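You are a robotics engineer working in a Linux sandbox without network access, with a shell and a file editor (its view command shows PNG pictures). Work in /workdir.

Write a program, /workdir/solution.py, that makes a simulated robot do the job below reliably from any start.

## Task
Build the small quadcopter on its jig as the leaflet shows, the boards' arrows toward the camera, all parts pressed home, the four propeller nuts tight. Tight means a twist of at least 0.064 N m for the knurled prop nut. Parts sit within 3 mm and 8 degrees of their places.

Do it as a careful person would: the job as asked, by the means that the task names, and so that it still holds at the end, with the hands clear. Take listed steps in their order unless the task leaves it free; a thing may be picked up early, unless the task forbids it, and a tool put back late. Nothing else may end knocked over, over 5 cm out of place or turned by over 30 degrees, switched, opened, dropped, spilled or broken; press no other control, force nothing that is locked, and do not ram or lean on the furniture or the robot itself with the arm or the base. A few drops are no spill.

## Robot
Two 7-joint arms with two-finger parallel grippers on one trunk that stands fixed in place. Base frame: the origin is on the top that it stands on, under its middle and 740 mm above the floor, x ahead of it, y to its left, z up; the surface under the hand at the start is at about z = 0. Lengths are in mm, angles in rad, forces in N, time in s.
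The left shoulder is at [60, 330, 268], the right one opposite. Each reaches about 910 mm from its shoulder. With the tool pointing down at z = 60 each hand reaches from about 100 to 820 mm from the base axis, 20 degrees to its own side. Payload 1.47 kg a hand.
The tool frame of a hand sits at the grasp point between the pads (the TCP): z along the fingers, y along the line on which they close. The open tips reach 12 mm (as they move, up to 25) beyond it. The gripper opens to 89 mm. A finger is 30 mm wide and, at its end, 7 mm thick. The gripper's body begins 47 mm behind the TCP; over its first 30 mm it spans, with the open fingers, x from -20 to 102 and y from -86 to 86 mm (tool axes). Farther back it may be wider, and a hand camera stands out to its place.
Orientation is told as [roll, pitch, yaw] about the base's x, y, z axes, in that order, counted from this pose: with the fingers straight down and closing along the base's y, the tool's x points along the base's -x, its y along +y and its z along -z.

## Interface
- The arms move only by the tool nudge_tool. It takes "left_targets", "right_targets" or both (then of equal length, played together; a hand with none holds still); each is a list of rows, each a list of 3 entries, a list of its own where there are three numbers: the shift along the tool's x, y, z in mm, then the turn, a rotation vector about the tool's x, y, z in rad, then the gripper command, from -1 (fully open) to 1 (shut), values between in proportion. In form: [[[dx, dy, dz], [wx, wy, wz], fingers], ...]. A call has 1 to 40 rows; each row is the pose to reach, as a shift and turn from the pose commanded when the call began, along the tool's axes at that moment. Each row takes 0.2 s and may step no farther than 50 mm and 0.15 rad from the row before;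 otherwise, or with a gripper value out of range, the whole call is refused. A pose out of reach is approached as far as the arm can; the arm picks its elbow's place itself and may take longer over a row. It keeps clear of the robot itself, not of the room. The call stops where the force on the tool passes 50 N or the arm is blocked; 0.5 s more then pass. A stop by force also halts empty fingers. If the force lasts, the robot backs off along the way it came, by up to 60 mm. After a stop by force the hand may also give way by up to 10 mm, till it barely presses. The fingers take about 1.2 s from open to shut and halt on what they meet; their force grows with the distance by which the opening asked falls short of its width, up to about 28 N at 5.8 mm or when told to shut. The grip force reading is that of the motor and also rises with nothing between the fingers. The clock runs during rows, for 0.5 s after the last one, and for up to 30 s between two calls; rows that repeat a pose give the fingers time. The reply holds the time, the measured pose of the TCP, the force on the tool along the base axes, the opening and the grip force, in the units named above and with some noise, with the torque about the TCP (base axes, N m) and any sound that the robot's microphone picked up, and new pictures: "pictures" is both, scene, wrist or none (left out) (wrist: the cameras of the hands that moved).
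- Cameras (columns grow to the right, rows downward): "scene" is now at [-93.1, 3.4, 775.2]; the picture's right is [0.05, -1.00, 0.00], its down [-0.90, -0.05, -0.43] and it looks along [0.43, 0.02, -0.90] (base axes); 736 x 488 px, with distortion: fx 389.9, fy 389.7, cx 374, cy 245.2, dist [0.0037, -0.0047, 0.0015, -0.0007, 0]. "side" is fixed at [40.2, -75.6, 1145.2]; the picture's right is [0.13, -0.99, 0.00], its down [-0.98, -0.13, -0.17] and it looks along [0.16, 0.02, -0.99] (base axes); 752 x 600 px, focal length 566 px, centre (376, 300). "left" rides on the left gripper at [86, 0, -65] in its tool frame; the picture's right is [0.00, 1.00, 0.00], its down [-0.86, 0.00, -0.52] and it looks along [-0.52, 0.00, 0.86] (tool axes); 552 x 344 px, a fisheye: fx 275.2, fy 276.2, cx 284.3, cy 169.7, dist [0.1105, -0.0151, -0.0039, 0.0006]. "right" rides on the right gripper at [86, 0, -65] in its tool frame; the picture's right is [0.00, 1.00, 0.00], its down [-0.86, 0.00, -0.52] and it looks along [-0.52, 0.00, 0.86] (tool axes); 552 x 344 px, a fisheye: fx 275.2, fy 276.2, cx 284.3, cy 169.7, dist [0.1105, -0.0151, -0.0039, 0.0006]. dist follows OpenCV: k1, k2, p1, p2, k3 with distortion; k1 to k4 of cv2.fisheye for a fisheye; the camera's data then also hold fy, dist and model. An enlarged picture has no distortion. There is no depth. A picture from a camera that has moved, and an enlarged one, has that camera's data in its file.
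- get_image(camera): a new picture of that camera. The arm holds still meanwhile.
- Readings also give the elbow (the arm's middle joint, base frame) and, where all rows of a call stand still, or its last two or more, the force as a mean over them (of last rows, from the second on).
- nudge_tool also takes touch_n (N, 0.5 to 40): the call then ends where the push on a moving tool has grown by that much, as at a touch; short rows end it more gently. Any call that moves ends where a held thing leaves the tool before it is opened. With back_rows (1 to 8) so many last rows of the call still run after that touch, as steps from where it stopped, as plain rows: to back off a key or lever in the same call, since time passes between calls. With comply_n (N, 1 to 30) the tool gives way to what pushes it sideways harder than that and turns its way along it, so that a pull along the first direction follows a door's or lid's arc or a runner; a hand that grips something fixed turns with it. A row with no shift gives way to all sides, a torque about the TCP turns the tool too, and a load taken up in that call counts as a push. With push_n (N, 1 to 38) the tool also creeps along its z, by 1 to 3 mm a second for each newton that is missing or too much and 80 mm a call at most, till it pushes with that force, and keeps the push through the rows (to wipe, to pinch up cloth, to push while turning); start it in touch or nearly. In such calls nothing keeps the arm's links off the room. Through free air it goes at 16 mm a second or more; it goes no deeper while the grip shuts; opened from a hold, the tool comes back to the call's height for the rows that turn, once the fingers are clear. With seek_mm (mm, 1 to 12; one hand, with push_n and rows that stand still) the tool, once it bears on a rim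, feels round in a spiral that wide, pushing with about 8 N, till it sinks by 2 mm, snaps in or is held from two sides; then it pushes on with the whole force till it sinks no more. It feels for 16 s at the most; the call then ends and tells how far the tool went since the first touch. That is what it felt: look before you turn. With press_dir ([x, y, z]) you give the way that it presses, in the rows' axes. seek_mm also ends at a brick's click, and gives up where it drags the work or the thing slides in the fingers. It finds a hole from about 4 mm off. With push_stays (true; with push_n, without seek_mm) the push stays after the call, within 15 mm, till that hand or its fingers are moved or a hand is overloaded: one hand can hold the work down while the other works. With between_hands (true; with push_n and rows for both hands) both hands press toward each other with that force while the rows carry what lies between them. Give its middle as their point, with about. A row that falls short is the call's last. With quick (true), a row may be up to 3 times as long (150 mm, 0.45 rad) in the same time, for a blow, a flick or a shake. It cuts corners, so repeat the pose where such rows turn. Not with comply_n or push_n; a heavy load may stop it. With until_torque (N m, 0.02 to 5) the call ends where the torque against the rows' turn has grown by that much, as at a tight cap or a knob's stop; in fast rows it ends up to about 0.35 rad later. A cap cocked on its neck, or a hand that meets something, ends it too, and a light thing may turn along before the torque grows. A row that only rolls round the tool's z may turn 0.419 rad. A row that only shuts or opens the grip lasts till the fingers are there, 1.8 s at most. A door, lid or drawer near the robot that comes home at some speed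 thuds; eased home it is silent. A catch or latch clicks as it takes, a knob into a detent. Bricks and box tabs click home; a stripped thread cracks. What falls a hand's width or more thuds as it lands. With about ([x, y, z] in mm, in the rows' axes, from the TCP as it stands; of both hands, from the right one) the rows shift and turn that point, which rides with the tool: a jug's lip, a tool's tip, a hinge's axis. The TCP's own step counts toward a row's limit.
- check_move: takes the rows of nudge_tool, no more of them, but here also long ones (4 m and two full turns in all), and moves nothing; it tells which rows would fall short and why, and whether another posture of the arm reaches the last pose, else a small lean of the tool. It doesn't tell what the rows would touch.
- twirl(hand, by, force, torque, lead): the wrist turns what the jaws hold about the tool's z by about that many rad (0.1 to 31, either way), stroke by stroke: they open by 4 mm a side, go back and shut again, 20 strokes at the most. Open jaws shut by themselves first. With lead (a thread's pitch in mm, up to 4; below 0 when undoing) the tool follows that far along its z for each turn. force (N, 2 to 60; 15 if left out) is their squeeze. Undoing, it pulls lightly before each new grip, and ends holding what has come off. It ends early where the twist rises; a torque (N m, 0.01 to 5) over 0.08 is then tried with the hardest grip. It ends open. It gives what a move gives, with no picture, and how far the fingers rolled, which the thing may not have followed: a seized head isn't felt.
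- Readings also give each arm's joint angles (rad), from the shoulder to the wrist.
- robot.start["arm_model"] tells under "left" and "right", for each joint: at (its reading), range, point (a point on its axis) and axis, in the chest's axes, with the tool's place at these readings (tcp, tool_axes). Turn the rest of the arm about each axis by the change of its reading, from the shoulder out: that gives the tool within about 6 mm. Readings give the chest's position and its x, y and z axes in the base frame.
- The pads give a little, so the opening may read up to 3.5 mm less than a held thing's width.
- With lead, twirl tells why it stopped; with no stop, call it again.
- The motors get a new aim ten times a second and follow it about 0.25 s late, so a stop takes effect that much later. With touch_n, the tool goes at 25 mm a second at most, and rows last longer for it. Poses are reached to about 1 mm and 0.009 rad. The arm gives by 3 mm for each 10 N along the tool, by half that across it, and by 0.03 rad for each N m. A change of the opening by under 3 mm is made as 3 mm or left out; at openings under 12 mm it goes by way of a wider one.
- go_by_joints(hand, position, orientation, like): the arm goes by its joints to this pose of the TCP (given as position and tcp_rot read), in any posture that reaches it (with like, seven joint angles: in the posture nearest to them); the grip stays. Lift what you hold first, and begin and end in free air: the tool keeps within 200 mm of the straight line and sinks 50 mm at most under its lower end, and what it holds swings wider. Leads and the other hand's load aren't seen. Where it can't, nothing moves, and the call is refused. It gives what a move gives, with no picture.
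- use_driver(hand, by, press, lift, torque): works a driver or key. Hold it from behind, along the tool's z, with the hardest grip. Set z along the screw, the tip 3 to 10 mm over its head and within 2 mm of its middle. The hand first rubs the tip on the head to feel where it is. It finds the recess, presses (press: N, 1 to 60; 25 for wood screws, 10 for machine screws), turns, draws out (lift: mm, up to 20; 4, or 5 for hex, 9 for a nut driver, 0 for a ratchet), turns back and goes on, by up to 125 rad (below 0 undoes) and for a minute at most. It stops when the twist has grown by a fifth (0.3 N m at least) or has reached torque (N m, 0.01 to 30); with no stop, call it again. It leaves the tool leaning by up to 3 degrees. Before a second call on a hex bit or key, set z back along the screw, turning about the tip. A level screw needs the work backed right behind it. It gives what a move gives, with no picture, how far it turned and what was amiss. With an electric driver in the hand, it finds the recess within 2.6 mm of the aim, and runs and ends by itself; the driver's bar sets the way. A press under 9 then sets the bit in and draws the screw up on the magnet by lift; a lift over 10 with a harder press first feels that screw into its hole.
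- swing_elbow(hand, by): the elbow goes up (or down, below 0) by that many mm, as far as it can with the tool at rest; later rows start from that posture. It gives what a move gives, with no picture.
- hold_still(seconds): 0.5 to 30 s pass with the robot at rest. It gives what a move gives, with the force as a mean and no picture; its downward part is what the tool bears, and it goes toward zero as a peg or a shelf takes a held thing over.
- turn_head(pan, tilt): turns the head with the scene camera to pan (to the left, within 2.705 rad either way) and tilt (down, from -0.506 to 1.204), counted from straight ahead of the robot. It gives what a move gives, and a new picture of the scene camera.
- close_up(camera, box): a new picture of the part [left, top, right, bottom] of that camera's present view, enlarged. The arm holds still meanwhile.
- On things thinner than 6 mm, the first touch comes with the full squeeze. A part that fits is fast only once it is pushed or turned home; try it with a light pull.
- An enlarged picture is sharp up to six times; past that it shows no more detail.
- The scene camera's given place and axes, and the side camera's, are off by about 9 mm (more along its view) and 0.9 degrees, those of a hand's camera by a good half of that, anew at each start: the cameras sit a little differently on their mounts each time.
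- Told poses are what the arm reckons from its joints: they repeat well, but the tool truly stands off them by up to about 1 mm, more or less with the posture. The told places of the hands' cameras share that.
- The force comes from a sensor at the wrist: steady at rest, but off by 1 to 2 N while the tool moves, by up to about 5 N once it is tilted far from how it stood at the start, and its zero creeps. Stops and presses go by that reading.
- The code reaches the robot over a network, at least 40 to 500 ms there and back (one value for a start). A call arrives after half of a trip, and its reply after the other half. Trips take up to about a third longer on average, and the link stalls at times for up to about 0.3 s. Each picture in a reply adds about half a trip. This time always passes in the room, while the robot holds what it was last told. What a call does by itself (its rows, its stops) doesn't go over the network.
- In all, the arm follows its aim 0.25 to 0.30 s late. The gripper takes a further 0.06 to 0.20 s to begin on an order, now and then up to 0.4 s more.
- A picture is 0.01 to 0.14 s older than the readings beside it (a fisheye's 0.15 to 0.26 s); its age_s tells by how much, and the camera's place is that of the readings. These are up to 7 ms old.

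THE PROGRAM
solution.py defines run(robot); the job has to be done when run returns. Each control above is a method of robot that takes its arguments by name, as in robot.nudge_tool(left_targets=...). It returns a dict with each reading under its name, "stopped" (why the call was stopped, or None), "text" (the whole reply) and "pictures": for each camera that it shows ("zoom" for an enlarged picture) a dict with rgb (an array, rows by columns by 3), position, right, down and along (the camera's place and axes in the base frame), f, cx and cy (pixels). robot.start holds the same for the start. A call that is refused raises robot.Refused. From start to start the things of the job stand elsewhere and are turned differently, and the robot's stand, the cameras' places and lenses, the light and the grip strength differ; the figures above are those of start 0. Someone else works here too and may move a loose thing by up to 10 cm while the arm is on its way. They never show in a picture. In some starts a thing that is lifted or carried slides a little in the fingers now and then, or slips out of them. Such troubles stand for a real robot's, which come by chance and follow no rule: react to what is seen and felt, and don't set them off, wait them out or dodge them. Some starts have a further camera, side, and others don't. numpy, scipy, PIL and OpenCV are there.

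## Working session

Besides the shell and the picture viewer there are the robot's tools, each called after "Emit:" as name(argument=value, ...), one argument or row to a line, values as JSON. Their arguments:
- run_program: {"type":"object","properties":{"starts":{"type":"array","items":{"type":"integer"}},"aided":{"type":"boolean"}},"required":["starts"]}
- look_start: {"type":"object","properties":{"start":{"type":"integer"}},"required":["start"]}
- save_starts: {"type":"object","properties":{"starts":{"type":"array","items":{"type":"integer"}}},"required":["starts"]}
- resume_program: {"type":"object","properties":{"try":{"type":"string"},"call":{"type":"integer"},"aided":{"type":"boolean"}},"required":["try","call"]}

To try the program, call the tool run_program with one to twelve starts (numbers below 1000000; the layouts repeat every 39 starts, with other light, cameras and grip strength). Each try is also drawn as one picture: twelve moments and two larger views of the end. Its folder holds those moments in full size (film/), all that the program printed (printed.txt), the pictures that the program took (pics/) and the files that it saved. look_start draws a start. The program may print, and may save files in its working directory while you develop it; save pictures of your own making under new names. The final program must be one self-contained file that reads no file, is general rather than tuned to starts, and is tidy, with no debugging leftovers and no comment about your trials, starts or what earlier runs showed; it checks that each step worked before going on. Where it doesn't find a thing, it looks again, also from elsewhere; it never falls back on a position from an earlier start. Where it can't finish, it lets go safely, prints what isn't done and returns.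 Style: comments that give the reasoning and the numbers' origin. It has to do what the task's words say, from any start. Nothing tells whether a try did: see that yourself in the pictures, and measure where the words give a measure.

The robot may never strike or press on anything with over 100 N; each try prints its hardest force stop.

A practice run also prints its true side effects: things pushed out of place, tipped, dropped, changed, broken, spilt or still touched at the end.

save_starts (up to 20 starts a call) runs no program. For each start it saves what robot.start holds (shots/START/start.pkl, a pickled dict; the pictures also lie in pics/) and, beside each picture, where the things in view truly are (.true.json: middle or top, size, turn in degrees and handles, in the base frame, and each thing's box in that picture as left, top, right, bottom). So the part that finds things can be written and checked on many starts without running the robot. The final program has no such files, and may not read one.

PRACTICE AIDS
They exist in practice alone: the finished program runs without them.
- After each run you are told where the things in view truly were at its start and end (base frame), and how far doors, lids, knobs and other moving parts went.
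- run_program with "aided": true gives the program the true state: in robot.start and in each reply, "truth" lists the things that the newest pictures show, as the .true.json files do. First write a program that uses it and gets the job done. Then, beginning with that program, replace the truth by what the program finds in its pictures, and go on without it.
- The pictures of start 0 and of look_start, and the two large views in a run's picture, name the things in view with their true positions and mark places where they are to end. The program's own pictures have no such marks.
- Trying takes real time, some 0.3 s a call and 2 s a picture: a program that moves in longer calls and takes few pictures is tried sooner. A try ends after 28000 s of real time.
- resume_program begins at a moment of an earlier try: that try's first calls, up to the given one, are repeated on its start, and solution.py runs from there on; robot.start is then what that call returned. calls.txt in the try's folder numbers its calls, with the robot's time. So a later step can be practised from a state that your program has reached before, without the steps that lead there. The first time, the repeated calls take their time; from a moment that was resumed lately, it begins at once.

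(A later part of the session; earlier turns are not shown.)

```bash
cd /workdir && cat src/60_seeing.py src/70_planning.py
```

```text
# ---------------------------------------------------------------------------------------------
# Looking: the head's camera finds things, the hands' cameras measure them.
# ---------------------------------------------------------------------------------------------

LOOK_HEIGHT = 135           # of the TCP for a look from above


class Lookout:
    """Keeps the Room up to date."""

    def __init__(self, robot, mover):
        self.robot, self.mover, self.room = robot, mover, None
        self.head_view = None
        self.scene_correction, self.scene_wood = np.eye(4), WOOD_RATIOS
        self.unexplored = np.zeros((0, 3))  # points of the table that no camera has made out
        self.dismissed = []                 # sightings of the head that a close look did not bear out

    # The first look round

    def scene_tiles(self, points, count):
        """count by count overlapping enlargements of where the head sees these points."""
        pixels = self.head_view.project(points)
        low, high = np.clip([pixels.min(0), pixels.max(0)], 0, self.head_view.size)
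        step = (high - low) / (count + 0.25)
        corners = (low + step * index for index in itertools.product(range(count), repeat=2))
        boxes = (np.r_[corner, np.minimum(corner + 1.25 * step, high)] for corner in corners)
        return [self.robot.close_up(camera="scene", box=box.tolist())["pictures"]["zoom"] for box in boxes]

    def spot_frame(self):
        """Finds the frame with the head's camera, turning the head if need be.

        Gives its pose, the whole picture and an enlarged one of the frame.
        """
        pan, tilt = self.robot.start["head pan, tilt"]
        for more_pan, more_tilt in ((0, 0), (0, -0.25), (0.6, -0.1), (-0.6, -0.1)):
            picture = self.robot.turn_head(pan=pan + more_pan, tilt=tilt + more_tilt)["pictures"]["scene"]
            self.scene_wood = wood_colour(picture["rgb"])[2]
            self.head_view = View(picture, wood=self.scene_wood)
            doubled = dict(picture, rgb=cv2.resize(picture["rgb"], None, fx=2, fy=2, interpolation=cv2.INTER_CUBIC),
                           **{key: 2 * picture[key] for key in ("f", "cx", "cy")})
            rough = find_frame(View(doubled, wood=self.scene_wood))[1]
            if rough is not None:
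                enlarged, = self.scene_tiles(carry(rough, ring_of(140, 0)), 1)
                merit, frame = find_frame(View(enlarged, wood=self.scene_wood))
                if merit > LEAST_MERIT:
                    return frame, picture, enlarged
        raise Trouble("the frame is not to be seen")

    def survey(self):
        """Finds the frame, the leaflet and the parts."""
        mover = self.mover
        for arm in mover.arms:
            # The hands start high up, so they can swing aside at once.
            arm.swing(mover.parking(arm), arm.kin.posture(mover.parking(arm)))
        rough, picture, enlarged = self.spot_frame()
        bases = [arm.kin.base for arm in mover.arms]
        self.room = mover.room = Room(rough, self.head_view, bases)
        for arm in mover.arms:
            mover.travel(arm, mover.parking(arm))
        tiles = self.scene_tiles(self.room.table_points(40), 3)
        self.take_up(min(mover.arms, key=lambda arm: mover.arm_cost(arm, rough)))
        # The frame as the hand measured it tells how the head's camera is off.
        view, frame = View(enlarged), self.room.frame
        start = rough @ turn(z=np.pi * (frame[:3, 0] @ rough[:3, 0] < 0))
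        seen = refine([view], FRAME, frame, (6, 6, 9, 0.012, 0.012, 0.012), view.pose, start, (3, 2, 1.5, 1, 1, 0.7))
        self.scene_correction = frame @ inverse(seen.pose)
        self.head_view = View(picture, self.scene_correction)
        self.room = mover.room = Room(frame, self.head_view, bases)
        self.take_in_scene(tiles)

    def frame_shots(self, arm, height, angles):
        """(tool pose, picture) of the frame with the hand turned by each of these angles."""
        place, shots = self.room.frame[:3, 3], []
        above = shift(*place[:2], height) @ turn(z=np.arctan2(*(place - arm.kin.base)[1::-1]))
        for angle, aside in zip(angles, (35, -35, 35, -35)):
            tools = (above @ shift(-nearer, aside) @ turn(z=angle + np.pi) @ FINGERS_DOWN for nearer in (0, 50, 100))
            for tool in (tool for tool in tools if self.mover.workable(arm, tool, arm.opening)):
                with contextlib.suppress(Trouble):
                    self.mover.travel(arm, tool)
                    shots.append((arm.pose, arm.photo(place, 120)))
                    break
        return shots

    def take_up(self, arm):
        """Makes this the working arm. The first time, finds how its camera sits, and the frame.

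        Four pictures with the hand turned tell the two apart; where they fail, four more are taken.
        """
        room = self.room
        self.mover.use(arm)
        if arm.frame is not None:
            return
        shots = self.frame_shots(arm, 160, (-2.3, -0.8, 0.8, 2.3))
        found = (hand_eye(shots, room.assembly(), room.frame)
                 or hand_eye(shots + self.frame_shots(arm, 210, (1.8, 0.4, -0.4, -1.8)), room.assembly(), room.frame))
        if found is None:
            raise Trouble(f"the {arm.side} hand's camera cannot make out the frame")
        arm.mount, arm.frame = found
        arm.wood = np.median([wood_colour(picture["rgb"])[2] for _, picture in shots], axis=0)
        room.frame = arm.frame

    # Keeping track of the loose parts

    def take_in(self, views, kinds, barred=()):
        """Looks for these kinds in the views, and forgets parts that are not where they were."""
        room, found, shown = self.room, [], []
        masks = [room.masked(view) for view in views]
        for (view, masked), part in itertools.product(zip(views, masks), room.loose):
            if view.lookup(~masked, part.cloud()[::10]).mean() > 0.8:
                merit, pose = locate(view, part.kind, swivelled(part.kind, part.pose, (-0.1, 0, 0.1)), 12)
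                found.append(Part(part.kind, pose, merit))
                shown.append(part)
        room.loose = [part for part in room.loose if part not in shown]
        for kind in [kind for kind in KINDS if kind in kinds or any(p.kind is kind and p.merit < 0.5 for p in found)]:
            for view, masked in zip(views, masks):
                found += sightings(view, kind, lambda points: room.on_table(points) & ~view.lookup(masked, points))
        # A large part that convinces goes first, since a patch on it may look like a small one.
        for part in sorted(found, key=lambda part: -part.merit - (part.merit > FAIR_MERIT and part.kind.radius > 25)):
            rivals = room.loose + [other for other in barred if other.kind is part.kind]
            if (part.merit > LEAST_MERIT and room.on_table(part.centre()[None])[0]
                    and not any(overlap(part, other) for other in rivals)):
                room.add(part)

    def take_in_scene(self, tiles):
        room = self.room
        views = [View(picture, self.scene_correction, wood=self.scene_wood) for picture in tiles]
        self.take_in(views, KINDS, self.dismissed)
        room.overviews, room.last_sight = [room.sight(view) for view in views], None
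        points = room.table_points(12)
        self.unexplored = points[~np.any([view.lookup(room.known(view), points) for view in views], axis=0)]

    def look_down_on(self, point, dislike, height=LOOK_HEIGHT):
        """Brings a hand camera over a point and gives its arm. dislike rates a place of the camera."""
        mover, options = self.mover, []
        for arm, yaw, back in itertools.product(mover.arms, np.arange(16) * np.pi / 8, (0, 60, -50, 125)):
            tool = shift(point[0], point[1], height) @ turn(z=yaw) @ FINGERS_DOWN @ shift(back)
            eye = (tool @ HAND_CAMERA)[:3, 3]
            if not self.room.hidden(np.array([point]), eye)[0]:
                options.append((mover.arm_cost(arm, tool) + abs(back) / 40 + dislike(eye), arm, tool))
        possible = ((arm, tool) for _, arm, tool in sorted(options, key=lambda option: option[0])
                    if self.room.clearance(carry(tool, mover.hand_points(arm))) > 15
                    and mover.workable(arm, tool, arm.opening))
        for arm, tool in itertools.islice(possible, 4):
            try:
                self.take_up(arm)
                mover.travel(arm, tool)
                return arm
            except Trouble as trouble:
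                print(f"Trying another view: {trouble}.")
        raise Trouble("no hand camera gets there")

    def look_round(self, arm, point, radius, kind):
        view = arm.view(point, radius)
        self.take_in([view], [kind] + self.room.wanting())
        self.room.last_sight = self.room.sight(view)
        return view

    def explore(self, kind):
        """Looks with a hand at a patch of table that has not been made out; large and near ones first."""
        room, points = self.room, self.unexplored
        sizes = spatial.KDTree(points).query_ball_point(points, 40, return_length=True)
        aim = points[np.argmax(sizes - np.linalg.norm(points - room.frame[:3, 3], axis=1) / 8)]
        apart = np.linalg.norm(points - aim, axis=1)
        done = apart < 110
        try:
            arm = self.look_down_on(aim, lambda eye: 30 * room.hidden(points[done], eye).mean(), height=220)
            view = self.look_round(arm, aim, 160, kind)
            # A part at the edge of what is hidden may show too little of itself.
            blocked = ~view.shows(view.project(points)) | room.hidden(points, view.eye, view.screens)
            done &= (apart < 25) | (spatial.KDTree(points[blocked]).query(points)[0] > 20)
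        except Trouble as trouble:
            print(f"A patch of the table stays unseen: {trouble}.")
        self.unexplored = points[~done]

    def find(self, kind):
        """A loose part of this kind, measured.

        If none is known, the head looks again. Then come the doubtful sightings, and the patches
        of the table that the head cannot make out; and all that once more.
        """
        mover, scans = self.mover, 0
        for _ in range(80):
            known = [part for part in self.room.loose if part.kind is kind and (scans or part.merit > FAIR_MERIT)]
            if known:
                try:
                    return self.examine(min(known, key=lambda part: mover.arm_cost(mover.active or mover.arms[0], part.pose)
                                            - 100 * min(part.merit, SURE_MERIT)))
                except Trouble as trouble:
                    print(f"Looking on: {trouble}.")
            elif scans and len(self.unexplored):
                self.explore(kind)
            elif scans < 2:
                self.dismissed = [] if scans else self.dismissed
                mover.use(None)
                self.take_in_scene(self.scene_tiles(self.room.table_points(40), 3))
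                scans += 1
            else:
                break
        raise Hopeless(f"no {kind.name} is to be seen")

    def examine(self, part):
        """Measures a loose part and its surroundings from close by; gives it as it is now."""
        if part.measured:
            return part
        kind, place = part.kind, part.centre()
        try:
            arm = self.look_down_on(place, self.dislike_for(part, []))
            self.look_round(arm, place, 110, kind)
            found = [other for other in self.room.loose
                     if other.kind is kind and other.merit > FAIR_MERIT
                     and np.linalg.norm(other.centre() - place) < 25]
            if not found:
                raise Trouble(f"the {kind.name} is not where it was seen")
            part, views = found[0], []
            for _ in range(4):
                if views:
                    arm = self.look_down_on(part.centre(), self.dislike_for(part, views))
                views.append(arm.view(part.centre(), kind.radius + 10))
                if measure(part, views):
                    part.measured = True
                    return part
            raise Trouble(f"the {kind.name} cannot be made out")
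        except Trouble:
            self.dismissed.append(part)
            self.room.loose = [other for other in self.room.loose if other.kind is not kind or not overlap(other, part)]
            raise

    def dislike_for(self, part, views):
        """A look should show the whole part, and another one another side; the receiver's LED shows on a slant."""
        centre, cloud = part.centre(), part.cloud()[::20]
        earlier = [np.arctan2(*(view.eye - centre)[1::-1]) for view in views]
        face = np.arctan2(part.pose[1, 1], part.pose[0, 1])

        def dislike(eye):
            x, y, z = eye - centre
            direction, slant = np.arctan2(y, x), np.arctan2(np.hypot(x, y), z)
            cost = 40 * self.room.hidden(cloud, eye).mean() + sum(4 * np.cos(direction - other) for other in earlier)
            if part.kind is RECEIVER and part.is_lying():
                cost += 4 * abs(np.cos(2 * (direction - face))) + 10 * abs(slant - 0.65)
            return cost
        return dislike




# ---------------------------------------------------------------------------------------------
# Choosing how to take a part and where to set it.
# ---------------------------------------------------------------------------------------------

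MARGINS = (5.0, 0.0), (2.5, 3.0)    # room for each finger beside the part, and what it costs
RELEASE_MARGIN = 2.5
TIPPED = np.radians(12)             # a part stood up is let go this far from upright; it rights itself
EASY_COST = 14                      # beyond it, a way round by a free spot of the table is weighed too
SKEW_COST = 8
FINISHED_RADIUS = 135               # of the quadcopter with its guards
ANTENNA_HEAD = 58.2                 # from the antenna's foot to the middle of its head, where it is taken

# pose: the tool's, in the part's axes. width: the part's, between the pads.
Grip = collections.namedtuple("Grip", "cost pose width")


def finger_pose(width, x, z, tilt):
    """The tool's pose with the +x corner of its tips at (x, 0, z), tilted about y."""
    return shift(x, 0, z) @ turn(y=tilt) @ FINGERS_DOWN @ shift(FINGER_HALF_WIDTH, 0, -tip_reach(width))


def sides_as_it_lies(part):
    """The level pose on the table under where the part is taken, and its sides (see Kind) about that."""
    kind = part.kind
    if not part.is_lying():
        return np.eye(4), kind.sides
    foot = shift(kind.cloud[:, 0].max(), 0, ANTENNA_HEAD if kind is ANTENNA else kind.middle[2]) @ turn(y=-np.pi / 2)
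    return foot, all_round(2 if kind is ANTENNA else 4, kind.sides[0][1], 0.9)


def upright_grips(part):
    """The grips from straight above. The receiver sits so near a standoff that some take it off centre."""
    foot, sides = sides_as_it_lies(part)
    return [Grip(0.2 * abs(aside) + (width - sides[0][1]) / 15,
                 foot @ turn(z=angle) @ finger_pose(width, FINGER_HALF_WIDTH + aside, tips, 0), width)
            for angle, width, tips in sides for aside in ((0, -2.5, 2.5) if part.kind is RECEIVER else (0,))]


def fetching_grips(part):
    """All grips that serve to fetch a part from an awkward place, as by an arm's base or the head's post.

    They may be tilted, off centre, or askew, so that the part turns as the pads close on it.
    """
    foot, sides = sides_as_it_lies(part)
    ways = [((width - sides[0][1]) / 15, foot @ turn(z=angle), width, tips) for angle, width, tips in sides]
    for angle in np.arange(24) * np.pi / 12:
        x, y, _ = carry(inverse(foot @ turn(z=angle)), part.kind.cloud).T
        y = y[np.abs(x) < FINGER_HALF_WIDTH + 2]
        if np.ptp(y) < 1.5 * sides[0][1] and all(abs(wrap(angle - side[0])) > 0.1 for side in sides):
            ways.append((SKEW_COST, foot @ turn(z=angle) @ shift(y=(y.min() + y.max()) / 2), np.ceil(np.ptp(y)), 1.2))
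    # A tilted finger is centred on the part 5 mm above its low corner.
    return upright_grips(part) + [
        Grip(cost + 12 * tilt + 12 * aside / sides[0][1],
             middle @ finger_pose(width, 5 / np.tan(2 * tilt) + aside, tips, tilt) @ turn(z=flip), width)
        for (cost, middle, width, tips), tilt, aside, flip
        in itertools.product(ways, (0.2, 0.35, 0.5, 0.65, 0.85), (0, 6, 11, 15), (0, np.pi))
        if aside < (sides[0][1] / 2 - 2 if cost < SKEW_COST else 7)]


def raising_grips(kind, slants):
    """The grips that stand up a part lying on its +x side; slant is the tool's angle from the part's z."""
    grips, width = [], kind.sides[0][1]
    for slant, flip in itertools.product(slants, (0, np.pi)):
        depth = kind.cloud[:, 0].max() - 0.8
        if kind is ANTENNA:
            along = ANTENNA_HEAD - depth / np.tan(2 * slant)
        else:
            # The tips' other corner has to clear the table when the part stands.
            along = (2 * FINGER_HALF_WIDTH * np.sin(slant - TIPPED) + 0.7) / np.cos(TIPPED)
        grips.append(Grip(5 * abs(slant - slants[0]), finger_pose(width, depth, along, -slant) @ turn(z=flip), width))
    return grips


class Move:
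    """An arm takes a part with a grip, opened by margin a side, and sets it at goal."""

    def __init__(self, cost, arm, part, grip, margin, goal):
        self.cost, self.arm, self.part, self.margin, self.goal = cost, arm, part, margin, goal
        self.kind, self.grip, self.width = part.kind, grip.pose, grip.width
        self.after = goal                   # how a part that is set on the table comes to rest
        self.seat = self.on_frame = None    # for a move onto the frame: the goal in the frame's axes


class Planner:
    def __init__(self, mover):
        self.mover, self.room = mover, mover.room

    def picks(self, part, grips):
        """(cost, arm, grip, margin) for each way to take a part, the cheapest first.

        Weighing the risk takes time, so it waits till a way comes up. The result can be copied.
        """
        mover, room, pose = self.mover, self.room, part.pose
        cloud = room.cloud_near(part.centre(), [part])
        ways = list(itertools.product(grips, MARGINS, mover.arms))
        queue = sorted((grip.cost + dearer + mover.arm_cost(arm, pose @ grip.pose), False, i)
                       for i, (grip, (_, dearer), arm) in enumerate(ways))

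        def in_order():
            while queue and queue[0][0] < np.inf:
                cost, weighed, i = heapq.heappop(queue)
                grip, (margin, _), arm = ways[i]
                tool, opening = pose @ grip.pose, grip.width + 2 * margin
                if not weighed:
                    heapq.heappush(queue, (cost + room.risk(tool, opening, grip.width, cloud), True, i))
                elif mover.workable(arm, tool, opening):
                    yield cost, arm, grip, margin
        return itertools.tee(in_order(), 1)[0]

    def best_move(self, part, picks, goals):
        """The cheapest move of a part to one of these poses, which lie at one place; or None."""
        mover, room, known, best, rivals = self.mover, self.room, {}, None, 0
        cloud = room.cloud_near(carry(goals[0], part.kind.middle), [part])

        def setting_cost(arm, grip, goal):
            tool = goal @ grip.pose
            key = grip.width, *np.rint(tool[:3] * [20, 20, 20, 1]).ravel()
            if key not in known:
                known[key] = room.risk(tool, grip.width + 2 * RELEASE_MARGIN, grip.width, cloud)
            return known[key] + mover.arm_cost(arm, tool) - ARM_CHANGE_COST * (arm is not mover.active)

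        for cost, arm, grip, margin in itertools.islice(copy.copy(picks), 60):
            if best and (cost > best.cost or rivals > 5):
                break
            rivals += best is not None
            for more, goal in sorted(((setting_cost(arm, grip, goal), goal) for goal in goals), key=lambda e: e[0]):
                if cost + more >= (best.cost if best else np.inf):
                    break
                if mover.workable(arm, goal @ grip.pose, grip.width + 2 * RELEASE_MARGIN):
                    best = Move(cost + more, arm, part, grip, margin, goal)
        return best

    def to_seat(self, part, seat):
        """The move onto a seat. The antenna is taken on a slant, so that the hand can raise it."""
        grips = raising_grips(part.kind, (0.55, 0.68)) if part.is_lying() else upright_grips(part)
        move = self.best_move(part, self.picks(part, grips), [self.room.frame @ pose for pose in seat.poses])
        if move:
            move.seat, move.on_frame = seat, inverse(self.room.frame) @ move.goal
        return move

    def free_spots(self, part):
        """The table's roomiest spots in easy reach, apart from one another."""
        mover, room = self.mover, self.room
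        points = room.table_points(12)
        taken = np.vstack([points[~room.seen_free(points)]] + [other.cloud()[::10] for other in room.likely()])
        from_frame = np.linalg.norm(points - room.frame[:3, 3], axis=1)
        roominess = np.min([spatial.KDTree(taken[:, :2]).query(points[:, :2])[0], from_frame - FINISHED_RADIUS]
                           + [solid.distance(points) for solid in room.rack.values()]
                           + [solid.distance(points) - 60 for solid in room.tall], axis=0)
        costs = from_frame / 100 - np.minimum(roominess, part.kind.radius + 45) / 8
        # Beside and behind the head's post the arms hardly get through.
        costs[(roominess < part.kind.radius + 12) | (points[:, 0] < 140)] = np.inf
        for i in np.flatnonzero(costs < np.inf):
            costs[i] += min(mover.arm_cost(arm, shift(*points[i])) for arm in mover.arms)
        for _ in range(5):
            spot = points[costs.argmin()]
            if costs.min() < np.inf:
                yield spot * [1, 1, 0]
            costs[np.linalg.norm(points - spot, axis=1) < 90] = np.inf

    def to_table(self, part, seat=None, stand_up=False):
        """A move to a free spot. With a seat, the part can go on from there, which counts in the cost."""
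        kind = part.kind
        if stand_up:
            edge = shift(kind.cloud[:, 0].max())
            grips, let_go, rest = raising_grips(kind, (0.7, 0.83)), edge @ turn(y=TIPPED) @ inverse(edge), np.eye(4)
        else:
            grips, let_go = fetching_grips(part), kind.rests[0] if part.is_lying() else np.eye(4)
            rest = let_go
        picks, origin, best = self.picks(part, grips), shift(*-carry(rest, kind.middle)[:2]), None
        if next(copy.copy(picks), None) is None:
            return None
        spots = [[shift(*spot) @ turn(z=angle) @ origin @ let_go for angle in np.arange(12) * np.pi / 6]
                 for spot in self.free_spots(part)]
        # The spots take turns, each time with the part turned another way.
        for count, goals in enumerate(spots * 12):
            move = self.best_move(part, picks, goals) if goals else None
            goals[:] = [goal for goal in goals if move and goal is not move.goal]
            if move:
                move.after = move.goal @ inverse(let_go) @ rest
                onward = self.cost_from(part, move.after, seat) if seat else 0
                move.cost += onward
                if move.cost < (best.cost if best else np.inf):
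                    best = move
                if onward < EASY_COST or (best and count > 8):
                    break
        return best

    def direct_move(self, part, seat):
        """The move to the seat, or the one that stands the part up if it has to stand first."""
        if part.is_lying() and part.kind is not ANTENNA:
            return self.to_table(part, seat, stand_up=True)
        return self.to_seat(part, seat)

    def cost_from(self, part, pose, seat):
        """What the way to its seat would cost if the part lay at this pose."""
        now, part.pose = part.pose, pose
        move = self.direct_move(part, seat)
        part.pose = now
        return move.cost if move else np.inf

    def next_move(self, part, seat, attempt):
        """The move that brings a part to its seat, or nearer to that; or None.

        A detour has to gain more with each attempt, lest the part wander from spot to spot.
        """
        move = self.direct_move(part, seat)
        if move is None or move.cost > EASY_COST:
            detour = self.to_table(part, seat)
            if detour and (move is None or detour.cost < move.cost - 6 - 4 * attempt):
                move = detour
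        return move

    def neighbours(self, part, within):
        """The loose parts that lie within that many mm of this one, seen from above; the nearest first."""
        tree = spatial.KDTree(part.cloud()[:, :2])
        gaps = [(tree.query(other.cloud()[:, :2], distance_upper_bound=within)[0].min(), other)
                for other in self.room.likely() if other is not part and self.room.needed(other.kind)]
        return [other for gap, other in sorted(gaps, key=lambda entry: entry[0]) if gap < within]

    def crowding(self, seat):
        """The loose parts that a part on this seat would touch or shut in."""
        future = Part(seat.kind, self.room.frame @ seat.poses[0])
        touched, near = self.neighbours(future, 4), self.neighbours(future, 25)
        self.room.mounted.append(Part(seat.kind, seat.poses[0]))
        crowded = [other for other in near
                   if other in touched or not any(self.picks(other, upright_grips(other)))]
        self.room.mounted.pop()
        return crowded
```

```bash
cd /workdir && cat src/75_handling.py src/80_job.py; cat dev/hooks.py dev/exp11.py dev/st.py; cat lg.sh sub.py build.sh
```

```text
# ---------------------------------------------------------------------------------------------
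# Handling a part: every step is checked by the fingers, the wrist's force or a picture.
# ---------------------------------------------------------------------------------------------

TIGHT = 0.064               # N m, as the task asks
THREAD_PITCH = 0.8          # of the M5 shafts


class Hands:
    def __init__(self, mover, lookout):
        self.mover, self.lookout, self.room = mover, lookout, mover.room
        self.held = None                    # the Move whose part has left the table and not arrived

    # Taking and carrying

    @staticmethod
    def holds(move):
        """The pads give, so the opening reads up to 3.5 mm under the part's width. One taken askew may turn."""
        if move.arm.squeeze < 8:
            move.arm.set_opening(0)
        return move.kind.sides[0][1] - 4.5 < move.arm.width < move.width + 1.5

    def check_hold(self, move):
        if not self.holds(move):
            raise Trouble(f"the {move.kind.name} has slipped out")

    def ban(self, move, tool, reason):
        """Keeps the planner from choosing this pose of the hand again."""
        self.mover.failed.append((move.arm, tool))
        raise Trouble(reason)

    def pick(self, move):
        arm, part, kind, raised = move.arm, move.part, move.kind, self.mover.raised
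        tool, opening = part.pose @ move.grip, move.width + 2 * move.margin
        part.measured = False               # whatever happens now, it needs a new look afterwards
        self.lookout.take_up(arm)
        self.mover.travel(arm, self.mover.lifted(arm, tool))
        arm.set_opening(opening)
        if not arm.can_glide(tool):
            self.ban(move, tool, f"the {arm.side} arm cannot get down to the {kind.name}")
        # A last look from just above, in the posture of the grasp, takes out the arm's own error
        # and shows whether someone has moved the part meanwhile.
        tips = carry(tool, hand_model(move.width, move.width)[1])[:, 2].min()
        rise = max(part.cloud()[:, 2].max(), 20) + 12 - tips
        if not arm.glide(raised(tool, rise), pace=25):
            self.ban(move, tool, f"the hand was stopped above the {kind.name}")
        view = arm.view(part.centre(), kind.radius + 8)
        slack = 1.5, 1.5, 0.2, 0.002, 0.002, 0.01 if kind.period else 0.001
        fit = best_fit(view, kind.shape, [part.pose], 4, slack)
        if fit.share < 0.5:
            raise Trouble(f"the {kind.name} has moved")
        part.pose = fit.pose
        tool = part.pose @ move.grip
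        arm.glide(raised(tool, rise - 7), pace=10)
        if not arm.glide(tool, pace=2.5, touch_n=4):
            if arm.pose[2, 3] - tool[2, 3] > 2:
                self.ban(move, tool, f"the fingers met something beside the {kind.name}")
            arm.glide(shift(z=1.0) @ arm.pose)
        arm.set_opening(0)
        if not self.holds(move):
            arm.set_opening(opening)
            self.ban(move, tool, f"the fingers missed the {kind.name}")
        # The pads centre the part between them; along x and z it is where it lay.
        move.grip = move.grip @ shift(*(inverse(tool) @ arm.pose)[:3, 3] * [1, 0, 1])
        self.room.loose.remove(part)
        self.held = move
        arm.glide(raised(arm.aim, 14), pace=5)
        self.check_hold(move)

    def carry_over(self, move, height):
        """Carries the part to that height above its goal."""
        arm, tool, load = move.arm, move.goal @ move.grip, carry(inverse(move.grip), move.kind.cloud)
        self.mover.travel(arm, self.mover.lifted(arm, tool, load), load)
        self.check_hold(move)
        arrived = arm.glide(self.mover.raised(tool, height), pace=5, touch_n=8)
        self.check_hold(move)
        if not arrived:
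            self.ban(move, tool, f"the {move.kind.name} was stopped on its way down")

    @staticmethod
    def measure_grip(move, view):
        """Finds in a picture how the part sits in the fingers; it may have slid or swung there."""
        arm = move.arm
        pads, expected = arm.pose @ shift(z=tip_reach(move.width) - 5), arm.pose @ inverse(move.grip)
        poses = [shift(z=-drop) @ pads @ turn(y=swing) @ inverse(pads) @ expected
                 for drop in (0, 2, 4, 7) for swing in (0, -0.07, 0.07, -0.15, 0.15)]
        fit = best_fit(view, move.kind.shape, poses, 3, (1.0, 0.5, 0.5, 0.004, 0.008, 0.005), pads)
        if fit.share > 0.4:
            move.grip = inverse(fit.pose) @ arm.pose

    # Setting down on the table

    def put_down(self, move, insist=False):
        arm, part = move.arm, move.part
        self.carry_over(move, 25)
        self.measure_grip(move, arm.view(carry(arm.pose @ inverse(move.grip), move.kind.middle), move.kind.radius + 8))
        tool = move.goal @ move.grip
        arm.glide(self.mover.raised(tool, 8), pace=10)
        if not arm.glide(shift(z=-1.5) @ tool, pace=0.8, touch_n=2.5):
            if arm.pose[2, 3] - tool[2, 3] > 4 and not insist:
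                self.ban(move, tool, f"something lies under the {move.kind.name}")
            arm.glide(shift(z=0.5) @ arm.pose)
        arm.set_opening(move.width + 2 * move.margin)
        self.held, part.pose = None, move.after
        self.room.loose.append(part)
        arm.glide(self.mover.raised(arm.aim, 35), pace=12)

    def recover(self):
        """Empties the hand after a trouble: puts the part back, or notes where it must have fallen."""
        move = self.held
        if move is None:
            return
        arm, part = move.arm, move.part
        arm.set_opening(0)
        if self.holds(move):
            move.goal = move.after = part.pose
            try:
                self.put_down(move, insist=True)
                return
            except Trouble:
                if self.holds(move):
                    raise
        way = carry(arm.pose @ inverse(move.grip), move.kind.middle) - part.centre()
        self.room.loose.append(Part(move.kind, shift(*way[:2]) @ part.pose))
        self.held, self.mover.failed = None, []

    # Mounting

    def align(self, move):
        """Measures the part in the fingers and its seat in one picture, so that the camera's error cancels."""
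        arm, kind = move.arm, move.kind
        held = carry(arm.pose @ inverse(move.grip), kind.middle)
        view = arm.view((held + move.goal[:3, 3] + [0, 0, move.seat.entry]) / 2, max(kind.radius + 10, 36))
        self.measure_grip(move, view)
        view.screens += placed(kind.shape, arm.pose @ inverse(move.grip))
        slack = 1, 1, 0.4, 0.001, 0.001, 0.002
        frame = refine([view], self.room.assembly(), arm.frame, slack, shift(*move.goal[:3, 3])).pose
        move.goal = frame @ move.on_frame

    def height_on_seat(self, move, expected):
        """How far above its place a picture shows the part; inf if it does not show it there."""
        arm, kind = move.arm, move.kind
        view = arm.view(carry(move.goal, kind.middle), max(kind.radius + 10, 36))
        view.screens += placed(self.room.assembly(), move.goal @ inverse(move.on_frame))
        poses = [shift(z=height) @ move.goal for height in (expected, *np.arange(0, move.seat.entry + 2, 2.5))]
        fit = best_fit(view, kind.shape, poses, 1.5, (0.5, 0.5, 1.5, 0.01, 0.01, 0.03 if kind.period else 0.001))
        return fit.pose[2, 3] - move.goal[2, 3] if fit.share > 0.4 else np.inf

    def clear_of(self, move, height):
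        """Lifts the open fingers till their tips are that high above the part's place."""
        rise = move.goal[2, 3] + height - move.arm.lowest()
        if rise > 1:
            move.arm.glide(shift(z=rise) @ move.arm.aim, pace=8)

    def insert(self, move):
        """Leads the part onto its seat and lets go. Tells whether it has snapped in already.

        A picture is least sure along its sight, so further tries are shifted that way.
        """
        arm, seat, kind = move.arm, move.seat, move.kind
        self.carry_over(move, seat.entry + 14)
        for offset in (0, 0, 1.2, -1.2, 2.4, -2.4):
            self.align(move)
            tool = shift(*levelled(arm.aim)[:3, 0] * offset) @ move.goal @ move.grip
            arm.glide(shift(z=seat.entry + 3) @ tool, pace=5)
            # The arm gives under the push, so the aim lies deeper.
            if arm.glide(shift(z=-2 - 0.7 * seat.push) @ tool, pace=1.2, touch_n=seat.push):
                arm.glide(shift(z=arm.pose[2, 3] - tool[2, 3]) @ tool, pace=4)
            snapped = arm.heard_snap()
            self.check_hold(move)
            if arm.pose[2, 3] - tool[2, 3] < seat.let_go:
                arm.set_opening(move.width + 2 * RELEASE_MARGIN)
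                self.clear_of(move, (kind.press[1] if kind.press else kind.cloud[:, 2].max()) + 11)
                if self.height_on_seat(move, seat.rest) < seat.rest + 2.5:
                    self.held = None
                    return snapped
                arm.glide(shift(z=seat.rest) @ tool, pace=2.5, touch_n=4)
                arm.set_opening(0)
            print(f"The {kind.name} did not go down; leading it on anew.")
            arm.glide(shift(z=seat.entry + 14) @ tool, pace=5)
            self.check_hold(move)
        raise Trouble(f"the {kind.name} does not go onto its seat")

    @staticmethod
    def upright_over(move, height, opening):
        """The tool's pose with the fingers straight down and their tips that high above the part's place."""
        aside = (move.goal @ inverse(move.on_frame))[:3, 0] * move.seat.aside
        return shift(*move.goal[:3, 3] + aside + [0, 0, height + tip_reach(opening)]) @ levelled(move.arm.aim)

    def press(self, move):
        """Presses the part with the fingertips, harder step by step, till it snaps past its catch.

        The catches take 17 to 28 N. The arm gives on a slant, so each step takes back the drift.
        """
        arm, (opening, height) = move.arm, move.kind.press
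        home = self.upright_over(move, height, opening)
        arm.glide(shift(z=max(11, arm.lowest() - move.goal[2, 3] - height)) @ home, pace=15)
        arm.glide(shift(z=5.5) @ home, pace=5)
        arm.set_opening(opening)
        idle, aim = arm.force, home
        for _ in range(12):
            push = arm.force - idle
            aim = shift(*(home - arm.pose)[:2, 3] + 0.15 * push[:2], -np.clip((40 - push[2]) / 5, 1.5, 3.5)) @ aim
            arm.glide(aim, pace=1.5)
            snapped, left = arm.heard_snap(), arm.pose[2, 3] - home[2, 3]
            if snapped or arm.reply["stopped"] or (arm.force - idle)[2] > 36 or left < -5:
                break
        arm.glide(shift(z=left) @ home, pace=4)
        if arm.width > opening + 5:
            arm.set_opening(move.width + 2 * RELEASE_MARGIN)
        arm.glide(shift(z=12) @ home, pace=5)
        if not snapped and abs(left) > 3:
            raise Hopeless(f"the {move.kind.name} cannot be pressed home")

    def bears_twist(self, move):
        """Turns a nut on in small steps with the hardest grip. Tells whether it took the twist asked for."""
        arm = move.arm
        idle = arm.twist
        arm.set_opening(0)
        for _ in range(16):
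            # A step adds 0.02 to 0.1 N m on a nut that is down.
            arm.glide(*[arm.aim @ turn(z=0.012)] * 3)
            if arm.twist - idle > 1.3 * TIGHT:
                break
        tight = arm.twist - idle > 1.3 * TIGHT
        arm.set_opening(move.width + 8)
        return tight

    def tighten(self, move):
        """Tightens a nut. The fingers follow the thread and start anew each time, to stay off the blades."""
        arm = move.arm
        for _ in range(6):
            arm.glide(self.upright_over(move, 6.5, move.width), opening=move.width + 8, pace=8)
            if arm.twirl(by=31, force=15, torque=1.17 * TIGHT, lead=THREAD_PITCH):
                arm.glide(self.upright_over(move, 4, move.width), pace=8)
                if self.bears_twist(move):
                    self.clear_of(move, 25)
                    if self.height_on_seat(move, 0) < 2.5:
                        return
        raise Hopeless("the nut does not run down tight")


# ---------------------------------------------------------------------------------------------
# The job.
# ---------------------------------------------------------------------------------------------

class Job:
    def __init__(self, robot):
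        self.mover = Mover(robot)
        self.lookout = Lookout(robot, self.mover)
        self.planner = self.hands = None

    def survey(self):
        self.lookout.survey()
        self.planner, self.hands = Planner(self.mover), Hands(self.mover, self.lookout)

    def clear_away(self, parts):
        """The move that takes the first of these parts that can be gripped to a free spot, or None."""
        moves = (self.planner.to_table(self.lookout.examine(part)) for part in parts)
        return next(filter(None, moves), None)

    def next_move(self, seat, attempt):
        """The next move toward having a part on this seat. What is in the way goes first."""
        planner = self.planner
        move = self.clear_away(planner.crowding(seat))
        if move is None:
            part = self.lookout.find(seat.kind)
            leaning_on_it = [other for other in planner.neighbours(part, 2) if other.kind is ANTENNA]
            move = (self.clear_away(leaning_on_it) or planner.next_move(part, seat, attempt)
                    or self.clear_away(planner.neighbours(part, 40)))
            if move is None:
                part.measured, self.mover.failed = False, []
                raise Trouble(f"the {seat.kind.name} cannot be gripped")
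        return move

    def bring(self, seat):
        """Brings a part onto a seat. Gives that move, and whether the part snapped in."""
        self.mover.failed = []
        for attempt in range(20):
            try:
                move = self.next_move(seat, attempt)
                self.hands.pick(move)
                if move.seat:
                    return move, self.hands.insert(move)
                self.hands.put_down(move)
            except Trouble as trouble:
                print(f"Trying anew: {trouble}.")
                self.hands.recover()
        raise Hopeless(f"the {seat.kind.name} cannot be brought to its seat")

    def mount(self, seat):
        move, snapped = self.bring(seat)
        if seat.kind.press and not snapped:
            self.hands.press(move)
        if seat.kind is NUT:
            self.hands.tighten(move)
        self.mover.room.mounted.append(Part(seat.kind, move.on_frame))

    def withdraw(self):
        """Sets down what is still held and parks the working arm."""
        if self.hands:
            self.hands.recover()
            self.mover.use(None)


def run(robot):
    job, to_do = Job(robot), list(SEATS)
    try:
        job.survey()
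        while to_do:
            job.mount(to_do[0])
            print(f"Mounted: {to_do.pop(0).name}.")
    except (Trouble, Hopeless, robot.Refused) as reason:
        print(f"Stopping, since {reason}. Not done: {'; '.join(seat.name for seat in to_do)}.")
    try:
        job.withdraw()
    except (Trouble, robot.Refused) as reason:
        print(f"The hand is not parked, since {reason}.")


# ---- development hooks ----
import os, pickle, time, sys
np.set_printoptions(precision=2, suppress=True, linewidth=170)
os.makedirs('dbg', exist_ok=True)
LOG = open('log.txt', 'a'); START = int(os.getcwd().split('start')[-1]) if 'start' in os.getcwd() else -1
class Logged:
    def __init__(s, robot, n=0, start=None): s._r = robot; s.n = n; s.start = start or robot.start; s.Refused = robot.Refused; s.t = 0; s.t0 = time.time(); s.truth = None
    def __getstate__(s): return {'n': s.n, 'start': s.start, 'truth': None}
    def __getattr__(s, name):
        if name.startswith('_'): raise AttributeError(name)
        f = getattr(s._r, name)
        def call(**k):
            try: r = f(**k)
            except s.Refused as e: log('REFUSED', name, e); raise
            s.n += 1
            s.t = r.get('time_s', s.t)
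            if r.get('truth'): s.truth = r['truth']
            extra = [l for l in r['text'].split('\n') if l and not l.startswith(('left', 'right', 'chest', 'head', 'time_s', 'picture', 'truth')) and name not in ('close_up', 'turn_head', 'check_move') and 'every row is in reach' not in l and not ('touch_n' in k and 'has grown' in l)]
            if extra: log(name, [e[:170] for e in extra])
            if name == 'check_move' and 'short' in r['text'] and sys._getframe(1).f_code.co_name == 'can_glide': log(r['text'])
            return r
        return call
R = None
def log(*a): _print(f'[{R.n} {R.t:.0f}s {time.time()-R.t0:.0f}r]', *a, flush=True, file=LOG)
_print = print
def print(*a):
    log('>>>>', *a)
    if not a[0].startswith('Mounted'): _print(a[0][:200])
def overlay(view, items, name):
    im = np.clip(view.rgb * min(2.5, 110 / view.rgb.mean()), 0, 255).astype(np.uint8)
    for shape, pose in items:
        for u, v in view.edges_of(shape, pose, 1.0)[1]: cv2.circle(im, (int(u * 16), int(v * 16)), 10, (0, 255, 255), -1, cv2.LINE_AA, 4)
    cv2.imwrite(f'dbg/{R.n:04d}_{name}.jpg', im[..., ::-1])
DEG = np.array([1, 1, 1, 57.3, 57.3, 57.3])
def logfit(who, fit, view, shape, pose, axes, more=''):
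    ax = shift(*pose[:3, 3]) if axes is None else axes
    log(f'  fit {who} {fit.share:.2f}', as_step(inverse(ax) @ fit.pose @ inverse(pose) @ ax) * DEG, more); overlay(view, [(shape, fit.pose)], who)
_refine, _best_fit = refine, best_fit
def refine(views, shape, pose, slack, axes=None, *a, **k):
    fit = _refine(views, shape, pose, slack, axes, *a, **k); who = sys._getframe(1).f_code.co_name
    if who not in ('hand_eye', 'best_fit', '<listcomp>'): logfit(who, fit, views[-1], shape, pose, axes)
    return fit
def best_fit(view, shape, poses, reach, slack, axes=None):
    fit = _best_fit(view, shape, poses, reach, slack, axes); who = sys._getframe(1).f_code.co_name
    kind = next(k for k in KINDS if k.shape is shape)
    logfit(who, fit, view, shape, poses[0], axes, f'colour {colour_share(view, kind, fit.pose):.2f}')
    pickle.dump(dict(pose=view.pose, kind=KINDS.index(kind), poses=poses, reach=reach, slack=slack, axes=axes, who=who, wood=view.wood,
                     screens=[(s.is_round, s.pose, s.half, s.bore, s.edges) for s in view.screens], f=view.f, centre=view.centre,
                     jpg=cv2.imencode('.png', view.rgb.astype(np.uint8))[1]), open(f'dbg/{R.n:04d}_{who}.pkl', 'wb'))
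    return fit
def traced(owner, name, show):
    f = getattr(owner, name) if not isinstance(owner, dict) else owner[name]
    static = not isinstance(owner, dict) and isinstance(owner.__dict__[name], staticmethod)
    def g(*a, **k):
        t = time.time(); r = f(*a, **k); x = show(r, *a, **k)
        if x is not None: log(name, x, f'({time.time()-t:.0f}r)')
        return r
    if isinstance(owner, dict): owner[name] = g
    else: setattr(owner, name, staticmethod(g) if static else g)
def brief(p): return f"{p.kind.name[:4]}{np.rint(p.centre()).astype(int).tolist()}{p.merit*100:.0f}".replace(' ', '')
def movetext(m): return m and f"{m.arm.side} {brief(m.part)} cost {m.cost:.1f} w {m.width} margin {m.margin} lean {np.pi-lean(m.part.pose@m.grip):.2f}->{np.pi-lean(m.goal@m.grip):.2f} goal {m.goal[:3,3]} {'seat' if m.seat else 'TABLE'}"
def glidetext(r, arm, *poses, **k):
    f = sys._getframe(2)
    if f.f_code.co_name == 'press' and 'idle' in f.f_locals:
        home = f.f_locals['home']; return f"    press {r} aim {(poses[-1] - home)[:3, 3]} at {(arm.pose - home)[:3, 3]} rot {as_step(arm.pose @ inverse(home))[3:] * 57.3} F {arm.force - f.f_locals['idle']} w {arm.width} {arm.reply['stopped'] or ''}"
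    if 'touch_n' in k or not r:
        return f"    {'ok  ' if r else 'stop'} touch {k.get('touch_n')} off {(arm.pose - poses[-1])[:3, 3]} F {arm.reply[arm.side + '_ft_force']} w {arm.width} sq {arm.squeeze}"
    if len(poses) == 3: return f'    twist {arm.twist} w {arm.width}'
traced(globals(), 'hand_eye', lambda r, *a: 'FAILED' if r is None else (as_step(inverse(HAND_CAMERA) @ r[0] @ HAND_CAMERA) * DEG, r[1][:3, 3], round(heading(r[1]) * 57.3, 2)))
traced(globals(), 'arrow_turn', lambda r, *a: round(float(r[0]), 2))
traced(globals(), 'led_turn', lambda r, *a: round(float(r[0]), 2))
traced(Lookout, 'take_in_scene', lambda r, b, *a: ' '.join(brief(p) for p in sorted(b.room.loose, key=lambda p: p.kind.name)))
traced(Lookout, 'look_round', lambda r, b, arm, pt, *a: f'{arm.side} {np.rint(pt)} ' + ' '.join(brief(p) for p in b.room.loose if np.linalg.norm(p.centre() - pt) < 140))
traced(Job, 'next_move', lambda r, *a: movetext(r) or 'none')
traced(Hands, 'pick', lambda r, j, m: f'width {m.arm.width} force {m.arm.squeeze}')
traced(Arm, 'glide', glidetext)
traced(Arm, 'swing', lambda r, arm, pose, q: None if r else f'FAILED to {pose[:3, 3]} at {arm.pose[:3, 3]}')
traced(Arm, 'twirl', lambda r, arm, **k: f'{r} at {arm.pose[:3, 3]}')
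class P(pickle.Pickler):
    def persistent_id(s, o):
        if isinstance(o, Kind): return ('k', KINDS.index(o))
        if isinstance(o, Seat): return ('s', SEATS.index(o))
        if isinstance(o, type) and o.__name__ in globals() and globals()[o.__name__] is o: return ('c', o.__name__)
class U(pickle.Unpickler):
    def persistent_load(s, i): return KINDS[i[1]] if i[0] == 'k' else SEATS[i[1]] if i[0] == 's' else globals()[i[1]]
def checkpoint(job, i):
    room = job.mover.room
    for v in [x[0] for x in room.overviews + ([room.last_sight] if room.last_sight else [])]:
        v._fields, v._tints, v.rgb, v.smooth = {}, None, None, None
    job.lookout.head_view._fields, job.lookout.head_view._tints = {}, None
    P(open(f'dbg/state_{R.n}.pkl', 'wb')).dump((job, i))
    log('==== step', i, SEATS[i].name if i < len(SEATS) else 'end')
def begin(robot, resume):
    global R
    if resume:
        job, i = U(open(f'/workdir/runs/{resume[0]}/dbg/state_{resume[1]}.pkl', 'rb')).load(); R = job.lookout.robot
        R._r, R.Refused, R.t, R.t0 = robot, robot.Refused, 0, time.time()
        return job, i
    R = Logged(robot); job = Job(R); job.survey()
    return job, 0
RESUME, STEPS = None, range(20)
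def run(robot):
    job, first = begin(robot, RESUME)
    try:
        for i in STEPS:
            if i >= first: checkpoint(job, i); job.mount(SEATS[i])
    except (Trouble, Hopeless, robot.Refused) as reason:
        print(f'STOPPING at {i}: {reason}')
    job.withdraw(); log('==== end')
_nos = set()
traced(Arm, 'is_allowed', lambda r, arm, p, o: None if r or len(arm.allowed) in _nos or _nos.add(len(arm.allowed)) else f'NO {arm.side} {o} {p[:3, 3]} z {p[:3, 2]} x {p[:3, 0]}')

STEPS = (18, 19)
_ac = Mover.arm_cost
Mover.arm_cost = lambda s, arm, tool: _ac(s, arm, tool) + (5 if arm.side == ('left' if START == 129 else 'right') else 0)
import sys, os, glob, time
os.makedirs('/tmp/off', exist_ok=True); os.chdir('/tmp/off')
exec(open('/workdir/dev/dv.py').read()); exec(open('/workdir/dev/hooks.py').read()); print=_print
def state(run,n):
    global R
    job,i=U(open(f'/workdir/runs/{run}/dbg/state_{n}.pkl','rb')).load(); R=job.lookout.robot; R.t,R.t0=0,time.time(); return job
#!/bin/bash
# lg.sh run [from call] [to call] [extra exclude regex]
grep -v "stopped in row\|the force on\|fit measure \|arrow_turn\|touch 8 .*ok\|ok .*touch 8 \|ok .*touch 4 \|${4:-ZZZ}" /workdir/runs/$1/log.txt | sed 's/^\[\([0-9]*\) [0-9]*s \([0-9]*\)r\]/\1 \2r/; s/glide  *//; s/ ([0-9]*r)//; s/  */ /g' | awk -v a=${2:-0} -v b=${3:-99999} '$1>=a && $1<=b' | cut -c1-${W:-150}
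def sub(path, *pairs):
    p='/workdir/'+(path if '/' in path else 'src/'+path); s=open(p).read()
    for a,b in pairs:
        assert s.count(a)==1, (path, s.count(a), a)
        s=s.replace(a,b)
    open(p,'w').write(s)
#!/bin/bash
# build.sh [extra dev file]  -> solution.py
cd /workdir; cat src/*.py $@ > solution.py; python3 -m py_compile solution.py
```

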